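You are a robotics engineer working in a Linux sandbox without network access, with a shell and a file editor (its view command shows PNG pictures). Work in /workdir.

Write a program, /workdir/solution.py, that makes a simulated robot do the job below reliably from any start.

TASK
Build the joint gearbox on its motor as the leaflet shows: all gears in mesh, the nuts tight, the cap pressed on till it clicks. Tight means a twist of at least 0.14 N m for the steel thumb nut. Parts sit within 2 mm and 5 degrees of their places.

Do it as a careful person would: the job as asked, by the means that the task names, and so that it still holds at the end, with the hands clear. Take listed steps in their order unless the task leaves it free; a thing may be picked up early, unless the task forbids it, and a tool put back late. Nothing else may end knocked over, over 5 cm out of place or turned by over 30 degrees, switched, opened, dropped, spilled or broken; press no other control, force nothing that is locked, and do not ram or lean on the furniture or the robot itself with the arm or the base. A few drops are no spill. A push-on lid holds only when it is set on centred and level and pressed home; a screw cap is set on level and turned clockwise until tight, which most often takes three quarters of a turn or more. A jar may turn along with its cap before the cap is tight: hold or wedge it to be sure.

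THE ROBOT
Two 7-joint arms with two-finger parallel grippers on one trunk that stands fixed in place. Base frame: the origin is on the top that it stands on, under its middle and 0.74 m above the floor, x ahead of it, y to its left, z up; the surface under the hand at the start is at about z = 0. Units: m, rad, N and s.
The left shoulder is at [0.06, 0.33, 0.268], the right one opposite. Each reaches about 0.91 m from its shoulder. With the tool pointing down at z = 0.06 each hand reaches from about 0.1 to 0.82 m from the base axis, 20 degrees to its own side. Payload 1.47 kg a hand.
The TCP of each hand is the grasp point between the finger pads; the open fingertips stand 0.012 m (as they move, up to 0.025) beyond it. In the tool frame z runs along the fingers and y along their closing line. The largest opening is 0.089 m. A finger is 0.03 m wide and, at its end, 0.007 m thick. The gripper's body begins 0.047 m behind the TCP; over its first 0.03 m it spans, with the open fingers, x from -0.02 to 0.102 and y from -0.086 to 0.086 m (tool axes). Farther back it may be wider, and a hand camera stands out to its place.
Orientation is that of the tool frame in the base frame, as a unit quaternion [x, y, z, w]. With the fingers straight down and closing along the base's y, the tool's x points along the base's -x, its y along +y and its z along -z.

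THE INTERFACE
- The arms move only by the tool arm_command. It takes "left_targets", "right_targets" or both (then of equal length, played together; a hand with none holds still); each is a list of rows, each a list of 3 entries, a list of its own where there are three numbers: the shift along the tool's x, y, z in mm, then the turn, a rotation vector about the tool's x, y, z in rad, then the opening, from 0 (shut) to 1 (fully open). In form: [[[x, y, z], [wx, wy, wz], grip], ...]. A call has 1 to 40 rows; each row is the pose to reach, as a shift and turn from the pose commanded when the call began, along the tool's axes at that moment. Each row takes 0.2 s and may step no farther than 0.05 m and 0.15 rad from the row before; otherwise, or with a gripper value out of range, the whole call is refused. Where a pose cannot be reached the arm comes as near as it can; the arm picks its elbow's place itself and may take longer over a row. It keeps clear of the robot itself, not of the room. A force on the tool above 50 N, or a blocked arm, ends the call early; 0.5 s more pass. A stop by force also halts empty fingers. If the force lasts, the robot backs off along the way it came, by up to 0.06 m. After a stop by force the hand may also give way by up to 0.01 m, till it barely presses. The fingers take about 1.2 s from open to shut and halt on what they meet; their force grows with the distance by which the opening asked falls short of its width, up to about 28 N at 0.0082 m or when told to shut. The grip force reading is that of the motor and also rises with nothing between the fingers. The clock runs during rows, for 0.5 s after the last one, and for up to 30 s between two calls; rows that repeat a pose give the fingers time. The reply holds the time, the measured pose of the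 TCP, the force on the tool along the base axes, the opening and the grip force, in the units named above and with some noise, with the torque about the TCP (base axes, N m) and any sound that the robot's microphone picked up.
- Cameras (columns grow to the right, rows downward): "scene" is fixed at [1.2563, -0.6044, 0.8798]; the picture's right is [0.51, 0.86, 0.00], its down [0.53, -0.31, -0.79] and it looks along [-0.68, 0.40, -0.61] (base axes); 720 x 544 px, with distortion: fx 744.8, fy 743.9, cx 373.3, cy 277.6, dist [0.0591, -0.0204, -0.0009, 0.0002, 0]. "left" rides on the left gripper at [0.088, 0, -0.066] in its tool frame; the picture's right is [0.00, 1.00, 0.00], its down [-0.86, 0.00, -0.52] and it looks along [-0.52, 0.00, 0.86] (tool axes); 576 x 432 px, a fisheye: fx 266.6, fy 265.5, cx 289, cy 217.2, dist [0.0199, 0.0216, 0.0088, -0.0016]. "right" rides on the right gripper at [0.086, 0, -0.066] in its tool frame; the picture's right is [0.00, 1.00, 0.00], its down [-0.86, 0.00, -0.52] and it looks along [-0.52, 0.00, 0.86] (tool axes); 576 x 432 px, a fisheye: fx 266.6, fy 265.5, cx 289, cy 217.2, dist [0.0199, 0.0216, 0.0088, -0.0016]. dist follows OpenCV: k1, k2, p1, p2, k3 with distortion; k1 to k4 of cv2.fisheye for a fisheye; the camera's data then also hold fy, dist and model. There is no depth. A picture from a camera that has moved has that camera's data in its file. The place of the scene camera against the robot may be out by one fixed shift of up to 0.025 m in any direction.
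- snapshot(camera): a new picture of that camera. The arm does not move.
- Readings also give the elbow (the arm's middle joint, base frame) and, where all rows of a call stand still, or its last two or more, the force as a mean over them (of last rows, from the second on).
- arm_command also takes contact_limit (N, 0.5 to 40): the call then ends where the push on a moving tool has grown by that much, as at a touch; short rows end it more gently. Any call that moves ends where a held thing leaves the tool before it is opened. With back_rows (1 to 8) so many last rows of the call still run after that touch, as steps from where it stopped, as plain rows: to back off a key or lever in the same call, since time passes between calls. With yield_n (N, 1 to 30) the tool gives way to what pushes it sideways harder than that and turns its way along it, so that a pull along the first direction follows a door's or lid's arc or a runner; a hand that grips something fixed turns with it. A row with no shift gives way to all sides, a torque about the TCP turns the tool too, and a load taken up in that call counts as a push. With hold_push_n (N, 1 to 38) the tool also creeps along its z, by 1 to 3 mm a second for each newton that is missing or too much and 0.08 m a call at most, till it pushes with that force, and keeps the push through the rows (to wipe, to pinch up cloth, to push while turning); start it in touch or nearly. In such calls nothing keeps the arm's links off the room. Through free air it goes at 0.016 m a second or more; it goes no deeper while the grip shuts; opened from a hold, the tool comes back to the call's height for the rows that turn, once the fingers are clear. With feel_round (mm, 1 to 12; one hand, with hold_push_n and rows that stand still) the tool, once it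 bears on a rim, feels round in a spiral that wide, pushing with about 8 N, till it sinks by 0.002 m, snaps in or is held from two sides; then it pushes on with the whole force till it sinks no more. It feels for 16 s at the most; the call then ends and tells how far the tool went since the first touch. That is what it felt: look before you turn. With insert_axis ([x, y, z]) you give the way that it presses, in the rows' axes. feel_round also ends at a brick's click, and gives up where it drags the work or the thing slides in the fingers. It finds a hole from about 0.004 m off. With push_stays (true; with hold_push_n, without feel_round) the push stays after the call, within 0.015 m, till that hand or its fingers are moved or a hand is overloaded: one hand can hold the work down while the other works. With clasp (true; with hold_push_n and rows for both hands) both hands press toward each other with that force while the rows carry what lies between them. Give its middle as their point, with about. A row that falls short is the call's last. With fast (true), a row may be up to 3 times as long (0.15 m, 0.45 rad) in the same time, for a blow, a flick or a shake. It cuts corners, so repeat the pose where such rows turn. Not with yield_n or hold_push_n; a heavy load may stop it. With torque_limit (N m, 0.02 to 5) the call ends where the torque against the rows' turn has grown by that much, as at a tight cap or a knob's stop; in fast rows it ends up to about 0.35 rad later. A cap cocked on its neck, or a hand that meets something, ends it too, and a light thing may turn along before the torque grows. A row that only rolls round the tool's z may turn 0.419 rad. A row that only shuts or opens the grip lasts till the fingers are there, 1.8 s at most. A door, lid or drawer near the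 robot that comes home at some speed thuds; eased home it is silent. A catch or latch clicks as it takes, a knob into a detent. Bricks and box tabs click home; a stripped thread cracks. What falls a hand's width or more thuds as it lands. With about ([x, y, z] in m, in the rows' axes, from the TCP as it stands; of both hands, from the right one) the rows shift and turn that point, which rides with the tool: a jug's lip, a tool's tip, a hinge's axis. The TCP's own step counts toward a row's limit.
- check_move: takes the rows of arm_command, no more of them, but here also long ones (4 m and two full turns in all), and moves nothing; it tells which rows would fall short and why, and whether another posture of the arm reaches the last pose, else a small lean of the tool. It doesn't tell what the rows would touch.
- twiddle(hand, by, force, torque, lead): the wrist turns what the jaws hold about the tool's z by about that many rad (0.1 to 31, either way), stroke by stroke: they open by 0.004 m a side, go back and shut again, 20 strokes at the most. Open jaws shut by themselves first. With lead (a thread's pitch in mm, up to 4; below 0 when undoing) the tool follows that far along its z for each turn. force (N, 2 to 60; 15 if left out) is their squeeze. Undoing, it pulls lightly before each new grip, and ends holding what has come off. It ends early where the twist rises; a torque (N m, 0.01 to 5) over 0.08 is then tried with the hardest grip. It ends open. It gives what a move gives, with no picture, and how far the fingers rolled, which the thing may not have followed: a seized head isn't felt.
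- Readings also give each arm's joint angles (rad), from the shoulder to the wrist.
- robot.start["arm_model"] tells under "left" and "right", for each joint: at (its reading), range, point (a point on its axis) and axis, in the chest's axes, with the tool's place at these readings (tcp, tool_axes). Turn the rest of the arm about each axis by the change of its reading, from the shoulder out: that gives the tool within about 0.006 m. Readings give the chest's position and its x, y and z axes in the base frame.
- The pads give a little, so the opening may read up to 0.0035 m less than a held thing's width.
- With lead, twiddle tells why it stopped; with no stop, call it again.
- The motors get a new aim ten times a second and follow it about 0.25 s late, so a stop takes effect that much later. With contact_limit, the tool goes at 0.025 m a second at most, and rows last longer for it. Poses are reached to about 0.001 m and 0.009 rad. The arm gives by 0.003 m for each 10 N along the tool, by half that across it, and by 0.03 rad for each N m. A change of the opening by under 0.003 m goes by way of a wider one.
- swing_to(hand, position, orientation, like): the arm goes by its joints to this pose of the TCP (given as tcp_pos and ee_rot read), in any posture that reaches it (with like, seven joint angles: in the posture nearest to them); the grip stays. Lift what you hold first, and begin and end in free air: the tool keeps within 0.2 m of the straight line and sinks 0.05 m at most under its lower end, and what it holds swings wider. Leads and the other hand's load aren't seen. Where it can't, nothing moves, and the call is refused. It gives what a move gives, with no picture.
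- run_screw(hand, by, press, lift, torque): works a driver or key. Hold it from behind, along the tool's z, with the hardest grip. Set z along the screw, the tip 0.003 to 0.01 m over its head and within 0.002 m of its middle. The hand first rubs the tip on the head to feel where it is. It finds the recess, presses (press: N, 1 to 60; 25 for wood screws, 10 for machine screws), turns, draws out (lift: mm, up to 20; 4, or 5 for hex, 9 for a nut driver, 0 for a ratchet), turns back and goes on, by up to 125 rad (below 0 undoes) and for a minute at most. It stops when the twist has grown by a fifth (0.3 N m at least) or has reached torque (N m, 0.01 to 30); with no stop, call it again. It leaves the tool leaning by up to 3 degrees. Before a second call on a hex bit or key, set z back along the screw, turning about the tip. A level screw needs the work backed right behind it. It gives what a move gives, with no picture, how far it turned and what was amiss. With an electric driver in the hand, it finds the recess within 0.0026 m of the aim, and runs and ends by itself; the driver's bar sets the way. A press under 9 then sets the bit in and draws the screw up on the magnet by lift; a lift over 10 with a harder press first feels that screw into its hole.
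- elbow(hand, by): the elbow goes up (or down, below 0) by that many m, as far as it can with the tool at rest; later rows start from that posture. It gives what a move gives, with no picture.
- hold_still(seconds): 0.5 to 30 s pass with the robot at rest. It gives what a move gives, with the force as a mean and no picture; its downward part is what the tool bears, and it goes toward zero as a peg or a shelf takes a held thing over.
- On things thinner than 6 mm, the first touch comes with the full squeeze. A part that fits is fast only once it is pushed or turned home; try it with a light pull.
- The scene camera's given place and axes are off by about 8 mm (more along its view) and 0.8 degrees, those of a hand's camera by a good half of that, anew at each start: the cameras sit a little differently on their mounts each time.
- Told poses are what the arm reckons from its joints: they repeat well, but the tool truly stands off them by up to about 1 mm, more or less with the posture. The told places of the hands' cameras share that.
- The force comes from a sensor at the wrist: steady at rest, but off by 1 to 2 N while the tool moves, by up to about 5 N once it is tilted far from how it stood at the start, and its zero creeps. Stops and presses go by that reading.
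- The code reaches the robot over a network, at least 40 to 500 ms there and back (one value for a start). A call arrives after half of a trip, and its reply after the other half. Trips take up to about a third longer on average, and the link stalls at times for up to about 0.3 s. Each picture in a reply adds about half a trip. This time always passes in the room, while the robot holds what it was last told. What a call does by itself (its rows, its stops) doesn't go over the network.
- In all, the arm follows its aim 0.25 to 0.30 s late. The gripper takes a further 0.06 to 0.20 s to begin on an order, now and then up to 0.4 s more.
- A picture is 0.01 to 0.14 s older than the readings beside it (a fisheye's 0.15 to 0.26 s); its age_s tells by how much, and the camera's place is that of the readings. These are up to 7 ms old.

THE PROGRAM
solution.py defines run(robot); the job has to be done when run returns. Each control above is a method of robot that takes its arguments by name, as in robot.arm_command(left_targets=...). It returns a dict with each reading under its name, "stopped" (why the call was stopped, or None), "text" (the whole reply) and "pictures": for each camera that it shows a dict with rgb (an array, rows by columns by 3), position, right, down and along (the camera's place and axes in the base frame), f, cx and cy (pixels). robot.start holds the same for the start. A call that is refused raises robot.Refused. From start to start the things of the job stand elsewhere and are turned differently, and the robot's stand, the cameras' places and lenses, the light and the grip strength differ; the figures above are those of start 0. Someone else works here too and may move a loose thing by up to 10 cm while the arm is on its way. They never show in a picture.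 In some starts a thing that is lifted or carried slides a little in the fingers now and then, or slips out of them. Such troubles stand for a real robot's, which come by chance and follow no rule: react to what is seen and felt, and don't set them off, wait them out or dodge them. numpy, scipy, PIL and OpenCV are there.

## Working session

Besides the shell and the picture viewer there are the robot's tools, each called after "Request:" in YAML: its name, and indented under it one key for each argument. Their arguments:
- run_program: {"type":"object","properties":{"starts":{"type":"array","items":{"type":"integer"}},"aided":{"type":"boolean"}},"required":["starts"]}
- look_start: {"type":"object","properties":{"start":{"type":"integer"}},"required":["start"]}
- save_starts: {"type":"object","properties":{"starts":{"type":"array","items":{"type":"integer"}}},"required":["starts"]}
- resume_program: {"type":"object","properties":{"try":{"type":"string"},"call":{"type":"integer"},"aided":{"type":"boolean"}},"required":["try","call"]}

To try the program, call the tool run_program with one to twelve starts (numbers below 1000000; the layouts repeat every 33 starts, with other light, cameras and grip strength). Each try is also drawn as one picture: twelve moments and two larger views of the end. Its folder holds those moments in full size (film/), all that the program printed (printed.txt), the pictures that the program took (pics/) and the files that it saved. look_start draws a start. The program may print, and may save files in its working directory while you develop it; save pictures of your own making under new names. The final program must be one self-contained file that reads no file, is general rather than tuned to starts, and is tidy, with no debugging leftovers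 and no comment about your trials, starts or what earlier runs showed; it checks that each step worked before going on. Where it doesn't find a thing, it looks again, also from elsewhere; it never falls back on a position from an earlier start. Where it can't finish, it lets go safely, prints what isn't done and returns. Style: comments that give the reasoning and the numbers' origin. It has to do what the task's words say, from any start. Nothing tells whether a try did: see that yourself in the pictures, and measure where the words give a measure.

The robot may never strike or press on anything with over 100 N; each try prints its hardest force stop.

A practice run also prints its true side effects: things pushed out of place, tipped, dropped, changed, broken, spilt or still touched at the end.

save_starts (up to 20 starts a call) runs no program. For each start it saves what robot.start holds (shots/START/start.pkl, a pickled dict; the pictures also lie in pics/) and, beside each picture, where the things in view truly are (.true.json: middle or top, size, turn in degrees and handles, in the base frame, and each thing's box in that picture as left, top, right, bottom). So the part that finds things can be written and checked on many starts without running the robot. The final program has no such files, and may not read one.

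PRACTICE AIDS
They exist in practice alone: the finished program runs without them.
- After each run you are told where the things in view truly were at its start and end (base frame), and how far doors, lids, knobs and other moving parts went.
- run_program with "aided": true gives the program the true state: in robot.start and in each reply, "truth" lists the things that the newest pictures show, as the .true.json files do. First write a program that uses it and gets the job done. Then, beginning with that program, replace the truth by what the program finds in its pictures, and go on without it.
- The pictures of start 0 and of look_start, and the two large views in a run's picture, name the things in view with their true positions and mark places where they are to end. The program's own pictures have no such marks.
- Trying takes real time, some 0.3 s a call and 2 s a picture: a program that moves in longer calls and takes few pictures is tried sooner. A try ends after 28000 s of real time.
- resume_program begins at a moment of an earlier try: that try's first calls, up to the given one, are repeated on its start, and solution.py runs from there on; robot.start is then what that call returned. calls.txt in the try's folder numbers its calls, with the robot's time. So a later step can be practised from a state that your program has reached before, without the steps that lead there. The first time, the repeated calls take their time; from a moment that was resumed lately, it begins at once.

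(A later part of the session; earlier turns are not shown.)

```bash
cd /workdir; ls; wc -l src/*.py; cat src/10_head.py
```

```text
dev
pics
runs
shots
solution.py
src
start0
  183 src/10_head.py
  105 src/20_camera.py
  190 src/30_arm.py
  292 src/40_hand.py
  333 src/50_vision.py
  439 src/60_job.py
 1542 total
"""Builds the joint gearbox on its motor in the leaflet's order: ring gear, three planets, sun,
carrier plate, three thumb nuts, shaft cap.

The hand cameras are calibrated on the motor itself. Each part is then found, measured from close
by, picked up, measured again in the fingers and lowered into place by feel. Free moves are planned
in joint space against a sphere model of the arms, since the robot does not keep clear of the room.
Units are m, rad and N; places are in the base frame, whose z = 0 is the table top.
"""
import itertools
from collections import namedtuple
from dataclasses import dataclass, replace

import cv2
import numpy as np
from scipy import ndimage
from scipy.optimize import least_squares
from scipy.sparse.csgraph import dijkstra
from scipy.spatial.transform import Rotation

MM = 0.001
UP = np.array([0.0, 0.0, 1.0])
SIDES = ("left", "right")

# ---- The motor and the leaflet, measured in calibrated close-up pictures and by touch ----
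STUD_CIRCLE = 33.75 * MM                # gears of module 2.5: 2.5 * (12 + 15) / 2
RIM_OUTER, RIM_INNER = 66.2 * MM, 61.65 * MM
RIM_TOP, TRAY_FLOOR = 56.1 * MM, 52.0 * MM
PIN_RADIUS, SHOULDER = 5.0 * MM, 76.0 * MM          # the plain part of a stud, for the planet
THREAD_RADIUS, STUD_TOP = 3.0 * MM, 92.8 * MM
SHAFT_RADIUS, SHAFT_TOP = 4.0 * MM, 94.0 * MM
PLATE_HALF, PLATE_TOP = 70.0 * MM, 10.0 * MM        # the motor's square foot
LEAFLET_WIDTH, LEAFLET_RUN, LEAFLET_HEIGHT = 0.42, 0.175, 0.265     # a sheet that leans back
BENCH_DEPTH, BENCH_WIDTH = 0.9, 1.24                # the motor stands in the middle of its bench
THIRD = 2 * np.pi / 3

# ---- The gripper, from its description and from touching the table at several openings ----
FULL_OPENING = 0.0888
FINGER_HALF_WIDTH, FINGER_THICKNESS = 15 * MM, 7 * MM
TIP_OPENINGS = np.array([0, 8.1, 21.9, 35.9, 52.9, 88.8]) * MM
TIP_LENGTHS = np.array([24.6, 25.2, 25.4, 24.9, 22.8, 12.5]) * MM   # fingertips beyond the TCP


@dataclass(frozen=True)
class Kind:
    """A kind of part, measured like the motor. Heights count from the part's foot."""
    name: str
    radius: float
    height: float
    repeats: int        # how often its shape repeats in one turn; 0 if it is round
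    width: float        # between the pads that hold it
    tips: float         # how high the fingertips hold it
    home: float         # the height of its foot in the finished gearbox

    @property
    def period(self):
        return 2 * np.pi / max(self.repeats, 1)


# Each part is held as deep as the fingers can follow it home: gears by the hub, just over the teeth;
# the ring by its wall, clear of the tray's rim; the carrier between one arm's end and the fork of
# the other two, clear of the ring; a nut by its head; the cap between the nuts.
RING = Kind("ring gear", 61 * MM, 17 * MM, 42, 11.6 * MM, 6 * MM, TRAY_FLOOR)
PLANET = Kind("planet gear", 20.8 * MM, 23 * MM, 15, 18.6 * MM, 13.5 * MM, TRAY_FLOOR)
SUN = Kind("sun gear", 17 * MM, 23 * MM, 12, 17.8 * MM, 13.5 * MM, TRAY_FLOOR)
CARRIER = Kind("carrier plate", 46 * MM, 6 * MM, 3, 64.7 * MM, -4.5 * MM, SHOULDER)
NUT = Kind("thumb nut", 10.5 * MM, 13 * MM, 0, 21 * MM, 2 * MM, SHOULDER + CARRIER.height)
CAP = Kind("shaft cap", 9 * MM, 22 * MM, 0, 17.8 * MM, 10 * MM, SHOULDER + CARRIER.height)
BLOCK = Kind("wooden block", 16 * MM, 14 * MM, 0, 0, 0, 0)      # the carrier is laid out on it
COUNTS = {RING: 1, PLANET: 3, SUN: 1, CARRIER: 1, NUT: 3, CAP: 1}      # in the leaflet's order
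TEETH = 12 * MM             # the height of a planet's or the sun's teeth; the hub is above them
CARRIER_ARM = 44.5 * MM     # from its middle to the end of an arm
RING_BORE = 50.5 * MM       # the radius at the tips of the ring's teeth


@dataclass(eq=False)
class Part:
    kind: Kind
    place: np.ndarray       # the middle of its foot
    angle: float = 0.0      # toward a tooth, a gap of the ring or an arm of the carrier
    tilt: tuple = (0.0, 0.0)    # then about x and y, as a rotation vector
    trust: float = 0.0      # how clearly and from how near it was seen

    @classmethod
    def at(cls, kind, place, axes):
        hinge = np.cross(UP, axes[:, 2])
        tilt = unit(hinge + [1e-9, 0, 0]) * np.arctan2(np.linalg.norm(hinge), axes[2, 2])
        return cls(kind, place, bearing(turn(-tilt) @ axes[:, 0]), tuple(tilt[:2]))

    @classmethod
    def posed(cls, kind, pose):
        return cls(kind, pose[:3], pose[3], tuple(pose[4:]))

    @property
    def pose(self):
        return np.r_[self.place, self.angle, self.tilt]

    @property
    def axes(self):
        return turn([*self.tilt, 0]) @ turn(UP * self.angle)

    @property
    def middle(self):
        return self.place + self.axes[:, 2] * self.kind.height / 2


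@dataclass
class Motor:
    middle: np.ndarray      # on the table
    square: float = 0.0     # the turn of its square foot
    stud: float = 0.0       # toward its first stud

    def seat(self, stud, z):
        """The place at height z on that stud, or on the shaft if `stud` is None."""
        return self.middle + UP * z + (0 if stud is None else STUD_CIRCLE * heading(self.stud + stud * THIRD))


class Trouble(Exception):
    """A step did not work out; the text says what was seen or felt."""


class Refusal(Trouble):
    """The robot would not make a move."""


class Slip(Trouble):
    """A part left the fingers, about where `part` has it."""

    def __init__(self, part):
        super().__init__(f"the {part.kind.name} slipped out of the fingers")
        self.part = part


# ======================================= Geometry helpers =======================================

def unit(v):
    return v / np.maximum(np.linalg.norm(v, axis=-1, keepdims=True), 1e-12)


def heading(angle):
    """The level unit vector(s) at this angle from the x axis."""
    angle = np.asarray(angle, float)
    return np.stack([np.cos(angle), np.sin(angle), np.zeros_like(angle)], -1)


def bearing(v):
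    return np.arctan2(v[..., 1], v[..., 0])


def wrap(angle, period=2 * np.pi):
    return (angle + period / 2) % period - period / 2


def turn(rotvec):
    return Rotation.from_rotvec(rotvec).as_matrix()


def rotvec(matrix):
    return Rotation.from_matrix(matrix).as_rotvec()


def at_height(p, z):
    return np.array([p[0], p[1], z])


def apart(a, b):
    """The level distance between places."""
    return np.linalg.norm(np.asarray(a)[..., :2] - np.asarray(b)[..., :2], axis=-1)


def pointing_down(yaw, lean=0.0):
    """Tool axes with the camera looking toward `yaw`; a lean swings the fingertips that way too."""
    return turn(np.multiply.outer(yaw, UP)) @ np.diag([-1.0, 1.0, -1.0]) @ turn([0.0, -lean, 0.0])


def yaw_of(axes):
    """The inverse of `pointing_down`, read from the closing line, which stays level."""
    return bearing(axes[..., 1]) - np.pi / 2


def tip_length(opening):
    return float(np.interp(opening, TIP_OPENINGS, TIP_LENGTHS))
```

```bash
cd /workdir; cat src/60_job.py
```

```text
# ============================================== The job ==============================================

HOVER = 0.075               # over a grasp: the whole part shows, at about 0.7 mm a pixel
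OVER_MOTOR = 0.122          # the height of a carried part's foot before it is lowered
LEANS = (0.0, -0.35, -0.7, -1.0)    # for what lies out of upright reach; below 0 the camera is on top
NUT_TORQUE = 0.2            # the task asks for 0.14 at least


Grasp = namedtuple("Grasp", "reach lean width opening")


def grasps(part, lean):
    """Places and axes of the tool from which the fingers close on the part, and how wide it is there."""
    kind, width = part.kind, part.kind.width
    if kind is RING:            # across its wall, with the inner pad on two teeth
        spokes = np.repeat(np.arange(0, 42, 2) * kind.period, 2)
        yaws, spots = spokes + np.resize([0.5, -0.5], 42) * np.pi, 0.055 * heading(spokes)
    elif kind is CARRIER:       # leaning fingers would not centre in its fork; they take an arm
        spokes, width = np.repeat(np.arange(3) * THIRD, 2), 0.02 if lean else width
        yaws = spokes + np.resize([0, np.pi], 6) + (0 if lean else np.pi / 2)
        spots = (0.031 if lean else CARRIER_ARM - width / 2) * heading(spokes)
    else:                       # a planet off the pads' middle, so that the fingers fit inside the ring
        yaws = np.arange(24) * np.pi / 12
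        spots = heading(yaws) * (0.006 if kind is PLANET and not lean else 0)
    # Leaning fingers hold near their lower corner.
    axes, corner, tip = pointing_down(yaws, lean), FINGER_HALF_WIDTH * np.sign(lean), tip_length(width)
    places = spots - axes @ [corner * 2 / 3, 0, tip]
    places[:, 2] = kind.tips - (axes @ [corner, 0, tip])[:, 2]
    places, axes = part.place + places @ part.axes.T, part.axes @ axes
    lowest = places[:, 2] + axes[:, 2, 2] * tip - np.abs(axes[:, 2, :2]) @ [FINGER_HALF_WIDTH, width / 2 + 0.012]
    places[:, 2] += np.maximum(0.001 - lowest, 0)
    return places, axes, width


def best_of(reaches):
    return min((reach for reach in reaches if reach), key=lambda reach: reach.cost, default=None)


class Job:
    def __init__(self, robot):
        self.robot, self.room = robot, Room()
        self.hands = [Hand(robot, side, self.room) for side in SIDES]
        self.hands[0].other, self.hands[1].other = self.hands[::-1]
        self.built = []         # (kind, its stud or None) of what is on the motor
        self.ring_angle = 0.0
        self.misses = []        # parts that turned out not to be there, or could not be grasped

    # ---- Getting to know the place ----

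    def size_up(self):
        """Finds the motor and the leaflet roughly, without moving."""
        pictures = self.robot.start["pictures"]
        for _ in range(3):
            views = [self.hands[0].view(pictures["scene"], own=False)]
            views += [hand.view(pictures[hand.side]) for hand in self.hands]
            motor, quality = fit_motor(views, find_motor(views))
            if quality > 0.35 and self.set_room(views, motor, doubt=0.02):
                return
            pictures = {name: self.robot.snapshot(camera=name)["pictures"][name] for name in pictures}
        raise Trouble("the motor and the leaflet were not found")

    def set_room(self, views, motor, doubt):
        """The bench ends at a wall behind the leaflet."""
        leaflet, toward, quality = fit_leaflet(views, motor)
        if quality > 0.12:
            self.room.motor, self.room.leaflet, self.room.doubt = motor, leaflet, doubt
            self.room.wall = (toward, motor.middle @ toward + BENCH_DEPTH / 2)
        return quality > 0.12

    def look_from(self, hands, place, yaw):
        """A view from about that pose; nearer to the arm or turned a little if it has to be."""
        shifts, turns = (a.ravel() for a in np.meshgrid([0, 0.04, 0.08], [0, 0.35, -0.35]))
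        reach = best_of(hand.reach(place + np.outer(shifts, unit(at_height(hand.arm.shoulder - place, 0))),
                                   pointing_down(yaw + turns), extra=30 * shifts + np.abs(turns)) for hand in hands)
        if reach is None:
            return None
        reach.hand.travel(reach.posture)
        return reach.hand.look()

    def learn(self, hand):
        """Calibrates a hand's camera on the bare motor. Turning over one spot shows where the tool's
        axis is in the picture; two heights give its direction. The high views also show the parts."""
        hand.grip(FULL_OPENING)
        first = bearing(self.room.motor.middle - hand.arm.shoulder) + np.pi
        rounds = []
        for height, way in ((0.15, 1), (0.28, -1)):
            views = [self.look_from([hand], self.room.motor.middle + UP * height, first + way * step * THIRD)
                     for step in (-1, 0, 1)]
            rounds.append([view for view in views if view])
            if len(rounds[0]) < 2:
                raise Trouble(f"the {hand.side} hand can't get over the motor")
            mount, motor, miss = calibrate(sum(rounds, []), hand.told_mount, self.room.motor)
            note("calibrated", hand.side, (mount - hand.told_mount) / MM, motor.middle / MM, np.degrees(motor.square), miss)
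            if miss > 0.8:
                raise Trouble(f"the {hand.side} camera's views of the motor don't agree")
            hand.mount = mount
        motor.stud = find_stud(rounds[0], motor) if hand.other.motor is None else hand.other.motor.stud
        motor.stud += wrap(motor.square - motor.stud, np.pi / 2)
        hand.motor = motor
        self.set_room(sum(rounds, []), motor, doubt=0.004)
        for view in rounds[1]:
            spot(view, self.room)

    def candidates(self, kind):
        """What has been sighted of a kind, the likeliest first."""
        def worth(part):
            misses = sum(miss.kind is kind and apart(miss.place, part.place) < 0.02 for miss in self.misses)
            return part.trust - 10 * kind.radius - 0.4 * misses

        return sorted((part for part in self.room.parts if part.kind is kind and worth(part) > 0), key=worth)[::-1]

    def search(self, kind):
        """Looks over the bench from one place after another, till a part of that kind shows."""
        for radius, count, twist in ((0.0, 3, 1.0), (0.22, 8, 0.0), (0.30, 8, np.pi)):
            for angle in np.arange(count) * 2 * np.pi / count:
                if self.candidates(kind):
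                    return self.candidates(kind)[0]
                view = self.look_from(self.hands, self.room.motor.middle + radius * heading(angle) + UP * 0.25, angle + twist)
                if view:
                    spot(view, self.room)
        raise Trouble(f"no {kind.name} was found")

    # ---- Picking up ----

    def plan_grasp(self, part, hands):
        """The best way to grasp a part: upright and with 7 mm of play a side, if there is room for that."""
        for lean, play in itertools.product(LEANS, (0.007, 0.003)):
            places, axes, width = grasps(part, lean)
            reach = best_of(hand.reach(places, axes, HOVER, part, opening=width + 2 * play) for hand in hands)
            if reach:
                return Grasp(reach, lean, width, width + 2 * play)
        return None

    def approach(self, kind):
        """Brings a hand over a part and measures it from there. Things get moved, so only that look counts."""
        for _ in range(8):
            part = self.search(kind)
            grasp = self.plan_grasp(part, self.hands)
            if grasp is None:
                note("no grasp", kind.name, part.place / MM)
                self.misses.append(part)
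                continue
            hand = grasp.reach.hand
            hand.travel(grasp.reach.posture)
            hand.grip(grasp.opening)
            view = hand.look()
            spot(view, self.room)
            near = [seen for seen in self.room.parts if seen.kind is kind and apart(seen.place, part.place) < 0.025]
            if not near:
                note("gone", kind.name, part.place / MM)
                continue
            part, quality = measure(view, near[0], 0.009)
            note("measured", hand.side, kind.name, part.place / MM, np.degrees(part.angle), quality, "lean", grasp.lean)
            if quality < 0.33:
                self.misses.append(part)
                continue
            self.room.parts[self.room.parts.index(near[0])] = part
            if kind is CARRIER and part.place[2] > 0 and not any(other.kind is BLOCK for other in self.room.parts):
                self.room.parts.append(Part(BLOCK, at_height(part.place, 0), trust=np.inf))
            places, axes, _ = grasps(part, grasp.lean)
            close = (apart(places, hand.place) < 0.03) & (np.abs(wrap(yaw_of(axes) - yaw_of(hand.axes))) < 0.3)
            reach = close.any() and hand.reach(places[close], axes[close], HOVER, part, opening=grasp.opening)
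            if reach and hand.can_go(reach.place, reach.axes):
                return part, grasp._replace(reach=reach)
        raise Trouble(f"no {kind.name} could be measured")

    def close_on(self, part, grasp):
        """Lowers the open fingers round a part, closes them and looks how it sits between them."""
        reach, kind = grasp.reach, part.kind
        hand = reach.hand
        hand.go(reach.place + UP * (HOVER - 0.02), reach.axes)
        if hand.lower(reach.place, reach.axes, 0.03, limit=6) > 0.002:
            raise Trouble(f"the fingers met something beside the {kind.name}")
        hand.grip(0.0)
        note("grip", kind.name, hand.width / MM, (hand.place - reach.place) / MM)
        if abs(hand.width - grasp.width) > 0.0025:
            raise Trouble(f"what the fingers closed on was not as wide as a {kind.name}")
        # Closing has pushed the part to the middle between the pads.
        closing = hand.axes[:, 1]
        part = replace(part, place=part.place + closing * ((hand.place - reach.place) @ closing))
        seen, quality = refit(hand.look(), part, unit(np.cross(closing, UP)), 0.012)
        note("gripped", (seen.place - part.place) @ hand.axes / MM, np.degrees(seen.angle - part.angle), quality)
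        if quality < 0.15 or apart(seen.place, part.place) > 0.004:
            raise Trouble(f"the {kind.name} is not in the middle of the fingers")
        hand.hold(seen if kind not in (RING, CARRIER) else part)

    @staticmethod
    def check_hold(hand, view):
        """Sees whether the held part has slid down in the fingers, and returns where it is now."""
        part = hand.holding()
        pads = hand.place + hand.axes[:, 2] * (tip_length(hand.width) - 0.004)
        seen, quality = locate(view, part, pads) if part.kind in (RING, CARRIER) else refit(view, part, UP, 0.012)
        note("hold", (seen.place - part.place) @ hand.axes / MM, "spin", np.degrees(seen.angle - part.angle), "tilt", np.degrees(seen.tilt), quality)
        if quality < 0.15:
            raise Trouble(f"the {part.kind.name} has shifted in the fingers")
        hand.hold(seen)
        return seen

    def check_motor(self, hand, view):
        """The motor stands loose, so sideways pushes can shift it."""
        motor, quality = track_motor(view, hand.motor)
        shift, spin = motor.middle - hand.motor.middle, motor.square - hand.motor.square
        note("motor", shift / MM, np.degrees(spin), quality)
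        if quality > 0.3 and (np.linalg.norm(shift) > 0.0018 or abs(spin) > 0.035):
            spin *= abs(spin) > 0.02        # less than that is the fit's own error
            for each in self.hands:
                each.motor = Motor(each.motor.middle + shift, each.motor.square + spin, each.motor.stud + spin)
            self.room.motor, self.ring_angle = hand.motor, self.ring_angle + spin

    def fetch(self, kind):
        """Picks up a part of that kind with upright fingers, and returns the hand."""
        for _ in range(3):
            part, grasp = self.approach(kind)
            hand = grasp.reach.hand
            self.close_on(part, grasp)
            self.room.parts.remove(part)
            self.lifted_at = part.place
            hand.go(grasp.reach.place + UP * HOVER, step=0.012)
            if not grasp.lean:
                return hand
            self.put_down(hand)
        raise Trouble(f"the {kind.name} could not be brought into upright reach")

    def put_down(self, hand):
        """Sets the held part upright on a free spot where this hand can take it with upright fingers."""
        held, room = hand.held, self.room
        grid = np.array(list(itertools.product(np.arange(-0.3, 0.31, 0.03), repeat=2)))
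        spots = room.motor.middle + np.c_[grid, np.zeros(len(grid))] @ turn(UP * room.motor.square).T
        free = np.minimum(room.distance(spots + UP * 0.01), room.part_distance(spots)) - held.kind.radius
        worth = np.minimum(free, 0.06) * 10 - np.abs(apart(spots, hand.arm.shoulder) - 0.45) - apart(spots, hand.place) / 2
        spots = spots[np.argsort(-worth)[:6]]
        axes = np.tile(turn(np.outer(np.arange(8) * np.pi / 4, UP)) @ held.axes.T, (len(spots), 1, 1))
        reach = hand.reach(np.repeat(spots, 8, 0) - axes @ held.place, axes, HOVER, extra=np.arange(len(axes)) // 8 * 0.1)
        if reach is None:
            raise Trouble(f"there is no free spot for the {held.kind.name}")
        hand.travel(reach.posture)
        hand.lower(reach.place - UP * 0.001, reach.axes, 0.025, limit=4)
        part = hand.holding()
        room.parts.append(Part(held.kind, at_height(part.place, 0), part.angle, trust=2 + 10 * held.kind.radius))
        self.let_go(hand, HOVER)

    @staticmethod
    def let_go(hand, rise):
        """Opens just enough to be free, as room is short on the motor, and rises."""
        hand.held = None
        hand.grip(hand.width + 0.005)
        hand.go(hand.aim[0] + UP * rise, step=0.012)

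    # ---- Building ----

    def finger_room(self, motor, places, axes, opening):
        """For each tool pose on the motor, the least distance from the fingers to what stands there."""
        soles = np.array([(x, side * (opening / 2 + out), tip_length(opening) - back)
                          for x in np.linspace(-1, 1, 7) * FINGER_HALF_WIDTH for side in (-1, 1)
                          for out, back in ((0, 0), (FINGER_THICKNESS, 0), (0.013, 0.012), (0.023, 0.031))])
        points = places[:, None] + soles @ axes.transpose(0, 2, 1)
        drums = [(None, SHAFT_RADIUS, SHAFT_TOP)]
        drums += [(stud, *size) for stud in range(3) for size in ((PIN_RADIUS, SHOULDER), (THREAD_RADIUS, STUD_TOP))]
        drums += [(stud, kind.width / 2, kind.home + kind.height) for kind, stud in self.built if stud is not None]
        gaps = [outside(apart(points, motor.seat(stud, 0)) - radius, points[..., 2] - top) for stud, radius, top in drums]
        if self.built:
            gaps.append(outside(RING_BORE - apart(points, motor.middle), points[..., 2] - RING.home - RING.height))
        return np.min(gaps, (0, 2))

    def home_angles(self, kind, motor, stud):
        """The angles at which a part may go in. Teeth that meet have rolled equal arcs, so the
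        ring's turn from a gap facing the stud sets the turn of that planet and of the sun."""
        spoke = motor.stud + (stud or 0) * THIRD
        rolled = wrap(self.ring_angle - spoke, RING.period) * RING.repeats
        first = spoke + {PLANET: rolled / PLANET.repeats, SUN: -rolled / SUN.repeats}.get(kind, 0)
        count = kind.repeats if kind in (PLANET, SUN, CARRIER) else 24
        return first + np.arange(count) * 2 * np.pi / count

    def plan_fit(self, hand):
        """The best way to bring the held part home, and the stud that it goes on."""
        held, kind = hand.held, hand.held.kind
        studs = [stud for stud in range(3) if (kind, stud) not in self.built] if COUNTS[kind] > 1 else [None]
        options = [(stud, angle) for stud in studs for angle in self.home_angles(kind, hand.motor, stud)]
        axes = turn(np.outer([angle for _, angle in options], UP)) @ held.axes.T
        places = np.array([hand.motor.seat(stud, kind.home) for stud, _ in options]) - axes @ held.place
        room = self.finger_room(hand.motor, places, axes, kind.width + 0.005)
        extra = np.where(room < -0.0015, np.inf, 600 * np.maximum(0.003 - room, 0))
        reach = hand.reach(places, axes, OVER_MOTOR - kind.home, self.room.motor, extra)
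        if reach is None:
            raise Trouble(f"the {hand.side} hand can't bring the {kind.name} to its place")
        note("fit", kind.name, options[reach.index][0], "room", room[reach.index] / MM)
        return reach, options[reach.index][0]

    def carry(self, hand):
        """Takes the held part over its place, and allows for how it has shifted on the way."""
        for _ in range(3):
            hand.travel(self.plan_fit(hand)[0].posture)
            view = hand.look()
            self.check_motor(hand, view)
            if np.linalg.norm(self.check_hold(hand, view).tilt) > 0.12:
                raise Trouble(f"the {hand.held.kind.name} hangs askew in the fingers")
            reach, stud = self.plan_fit(hand)
            if np.abs(reach.posture - hand.q).max() < 0.35:
                return reach, stud
        raise Trouble(f"the {hand.held.kind.name} keeps shifting in the fingers")

    def lay_in(self, hand, reach):
        """Lowers the ring into the tray or the carrier over the studs. The hand's own height would not
        tell one that has slid in the fingers from one that hangs, so the camera does."""
        kind = hand.held.kind
        first_touch = RIM_TOP if kind is RING else SHAFT_TOP
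        hand.lower(reach.place - UP * 0.0005, reach.axes, first_touch - kind.home + 0.012, limit=8)
        for _ in range(5):
            part = self.check_hold(hand, hand.look())
            high, slant = part.place[2] - kind.home, np.linalg.norm(part.tilt)
            note("high", high / MM, np.degrees(slant), (hand.place - reach.place) / MM)
            if high + slant * kind.radius < 0.0026:     # the rim stands 4.1 mm over the tray's floor
                return
            if kind is RING and slant > 0.02:       # one side is in the tray; that way lies the room for the other
                hand.move(hand.aim[0] + unit(at_height(part.axes[:, 2], 0)) * 0.0015, step=0.001, contact_limit=8)
            else:
                hand.move(rest=1, hold_push_n=3, feel_round=4)
            hand.move(hand.aim[0] - UP * max(hand.holding().place[2] - kind.home + 0.001, 0), step=0.002, contact_limit=8)
        raise Trouble(f"the {kind.name} stays {high / MM:.0f} mm above its seat")

    @staticmethod
    def mesh(hand, reach):
        """Lowers a planet or the sun into mesh. Where it bears on its post, the hand feels round for the
        bore; where teeth bear on teeth, it turns the gear to and fro. That is 10 mm or more above the
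        seat, so a stop below is the seat itself, reached early by a gear that has slid in the fingers."""
        kind = hand.held.kind
        hand.lower(reach.place - UP * 0.0005, reach.axes, SHAFT_TOP - kind.home + 0.012, limit=8)
        for attempt in range(6):
            high = hand.place[2] - reach.place[2]
            note("high", high / MM, (hand.place - reach.place) / MM)
            if high < (0.008 if attempt else 0.002):
                return
            if high < RING.height + 0.003:
                hand.wiggle(kind.period / 2)
            else:
                hand.move(rest=1, hold_push_n=3, feel_round=4)
            hand.move(at_height(hand.aim[0], reach.place[2] - 0.0005), step=0.002, contact_limit=8)
        raise Trouble(f"the {kind.name} stays {high / MM:.0f} mm above its seat")

    def screw_on(self, hand, reach):
        """Sets a nut on its stud and turns it down till it is tight. Its thread, of pitch 1 mm,
        begins 5.5 mm above its seat; the stud's top is 11 mm above it."""
        hand.lower(reach.place + UP * 0.005, reach.axes, 0.016, limit=3)
        hand.move(rest=3, hold_push_n=4)
        for _ in range(3):
            nut = self.check_hold(hand, hand.look())
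            note("nut high", (nut.place[2] - NUT.home) / MM, (hand.place - reach.place) / MM)
            if nut.place[2] < NUT.home + 0.008:
                break
            hand.move(rest=1, hold_push_n=4, feel_round=3)
        else:
            raise Trouble("the nut did not find its stud")
        hand.held = None
        hand.grip(hand.width + 0.005)
        axis, rolled = hand.place, 0
        for _ in range(9):
            # The tool follows the lead only roughly, so the fingertips are set by the head's lower edge anew.
            foot = NUT.home + max(0.0055 - rolled / (2 * np.pi) * MM, 0)
            hand.move(at_height(hand.aim[0], foot + 0.005 + tip_length(NUT.width)), step=0.005)
            reply = hand.call(self.robot.twiddle, hand=hand.side, by=11, lead=1.0, torque=NUT_TORQUE)
            hand.aim, hand.jaws = (hand.place, hand.axes), hand.width
            rolled += reply.get("fingers rolled", 0)
            note("twiddle", (hand.place - axis)[:2] / MM, (hand.place[2] - tip_length(NUT.width) - foot) / MM, (reply["stopped"] or "")[:60], rolled)
            if "torque asked" in (reply["stopped"] or ""):
                return
        raise Trouble("the nut did not come tight")

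    @staticmethod
    def press_on(hand, reach):
        """Pushes the cap onto the shaft; it clicks at about 17 N, in its last millimetre."""
        hand.sounds = ""
        high = hand.lower(reach.place, reach.axes, SHAFT_TOP - CAP.home + 0.012, limit=5)
        note("cap high", high / MM)
        for _ in range(2):
            if high > 0.006:        # on the shaft's top, 12 mm above its seat
                hand.move(rest=1, hold_push_n=3, feel_round=4)
            hand.move(at_height(hand.aim[0], reach.place[2] - 0.012), step=0.001, contact_limit=24)
            high = hand.place[2] - reach.place[2]
            note("cap", (hand.place - reach.place) / MM, hand.sounds)
            if "snap" in hand.sounds:
                return
            hand.move(hand.aim[0] + UP * 0.003)
        raise Trouble("the cap did not click")

    def install(self, kind):
        hand = self.fetch(kind)
        reach, stud = self.carry(hand)
        {RING: self.lay_in, PLANET: self.mesh, SUN: self.mesh, CARRIER: self.lay_in,
         NUT: self.screw_on, CAP: self.press_on}[kind](hand, reach)
        self.let_go(hand, 0.16 - hand.place[2])
        view = hand.look()
        part, quality = inspect(view, kind, hand.motor.seat(stud, kind.home))
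        note("inspect", kind.name, (part.place - hand.motor.seat(stud, kind.home)) / MM, np.degrees(part.angle), quality)
        if kind in (RING, PLANET):
            ring, quality = inspect(view, RING, hand.motor.seat(None, RING.home))
            note("ring", np.degrees(ring.angle), quality)
            self.ring_angle = ring.angle
        self.built.append((kind, stud))

    def recover(self, trouble):
        """Gets the hands empty and clear of things, and looks for what has been dropped."""
        for hand in self.hands:
            if not hand.held and hand.jaws == 0:
                hand.grip(hand.width + 0.008)
            if hand.place[2] < 0.15:
                hand.move(at_height(hand.place, 0.16), step=0.012)
            if hand.held:
                self.put_down(hand)
        if isinstance(trouble, Slip):
            middle = (self.lifted_at + trouble.part.place) / 2
            for yaw in bearing(self.room.motor.middle - middle) + np.array([0, 2, -2]):
                view = self.look_from(self.hands, at_height(middle, 0.25), yaw)
                if view:
                    spot(view, self.room)


def run(robot):
    job = Job(robot)
    job.size_up()
    for hand in sorted(job.hands, key=lambda hand: -hand.slack(hand.q).min()):
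        job.learn(hand)
    note("parts", len(job.room.parts))
    for kind, count in COUNTS.items():
        for _ in range(count):
            trouble = None
            for attempt in range(6):
                try:
                    if trouble:
                        job.recover(trouble)
                    job.install(kind)
                    break
                except Trouble as new:
                    note("TROUBLE", new)
                    trouble = new
                    if "was found" in str(trouble): return
            else:
                return
```

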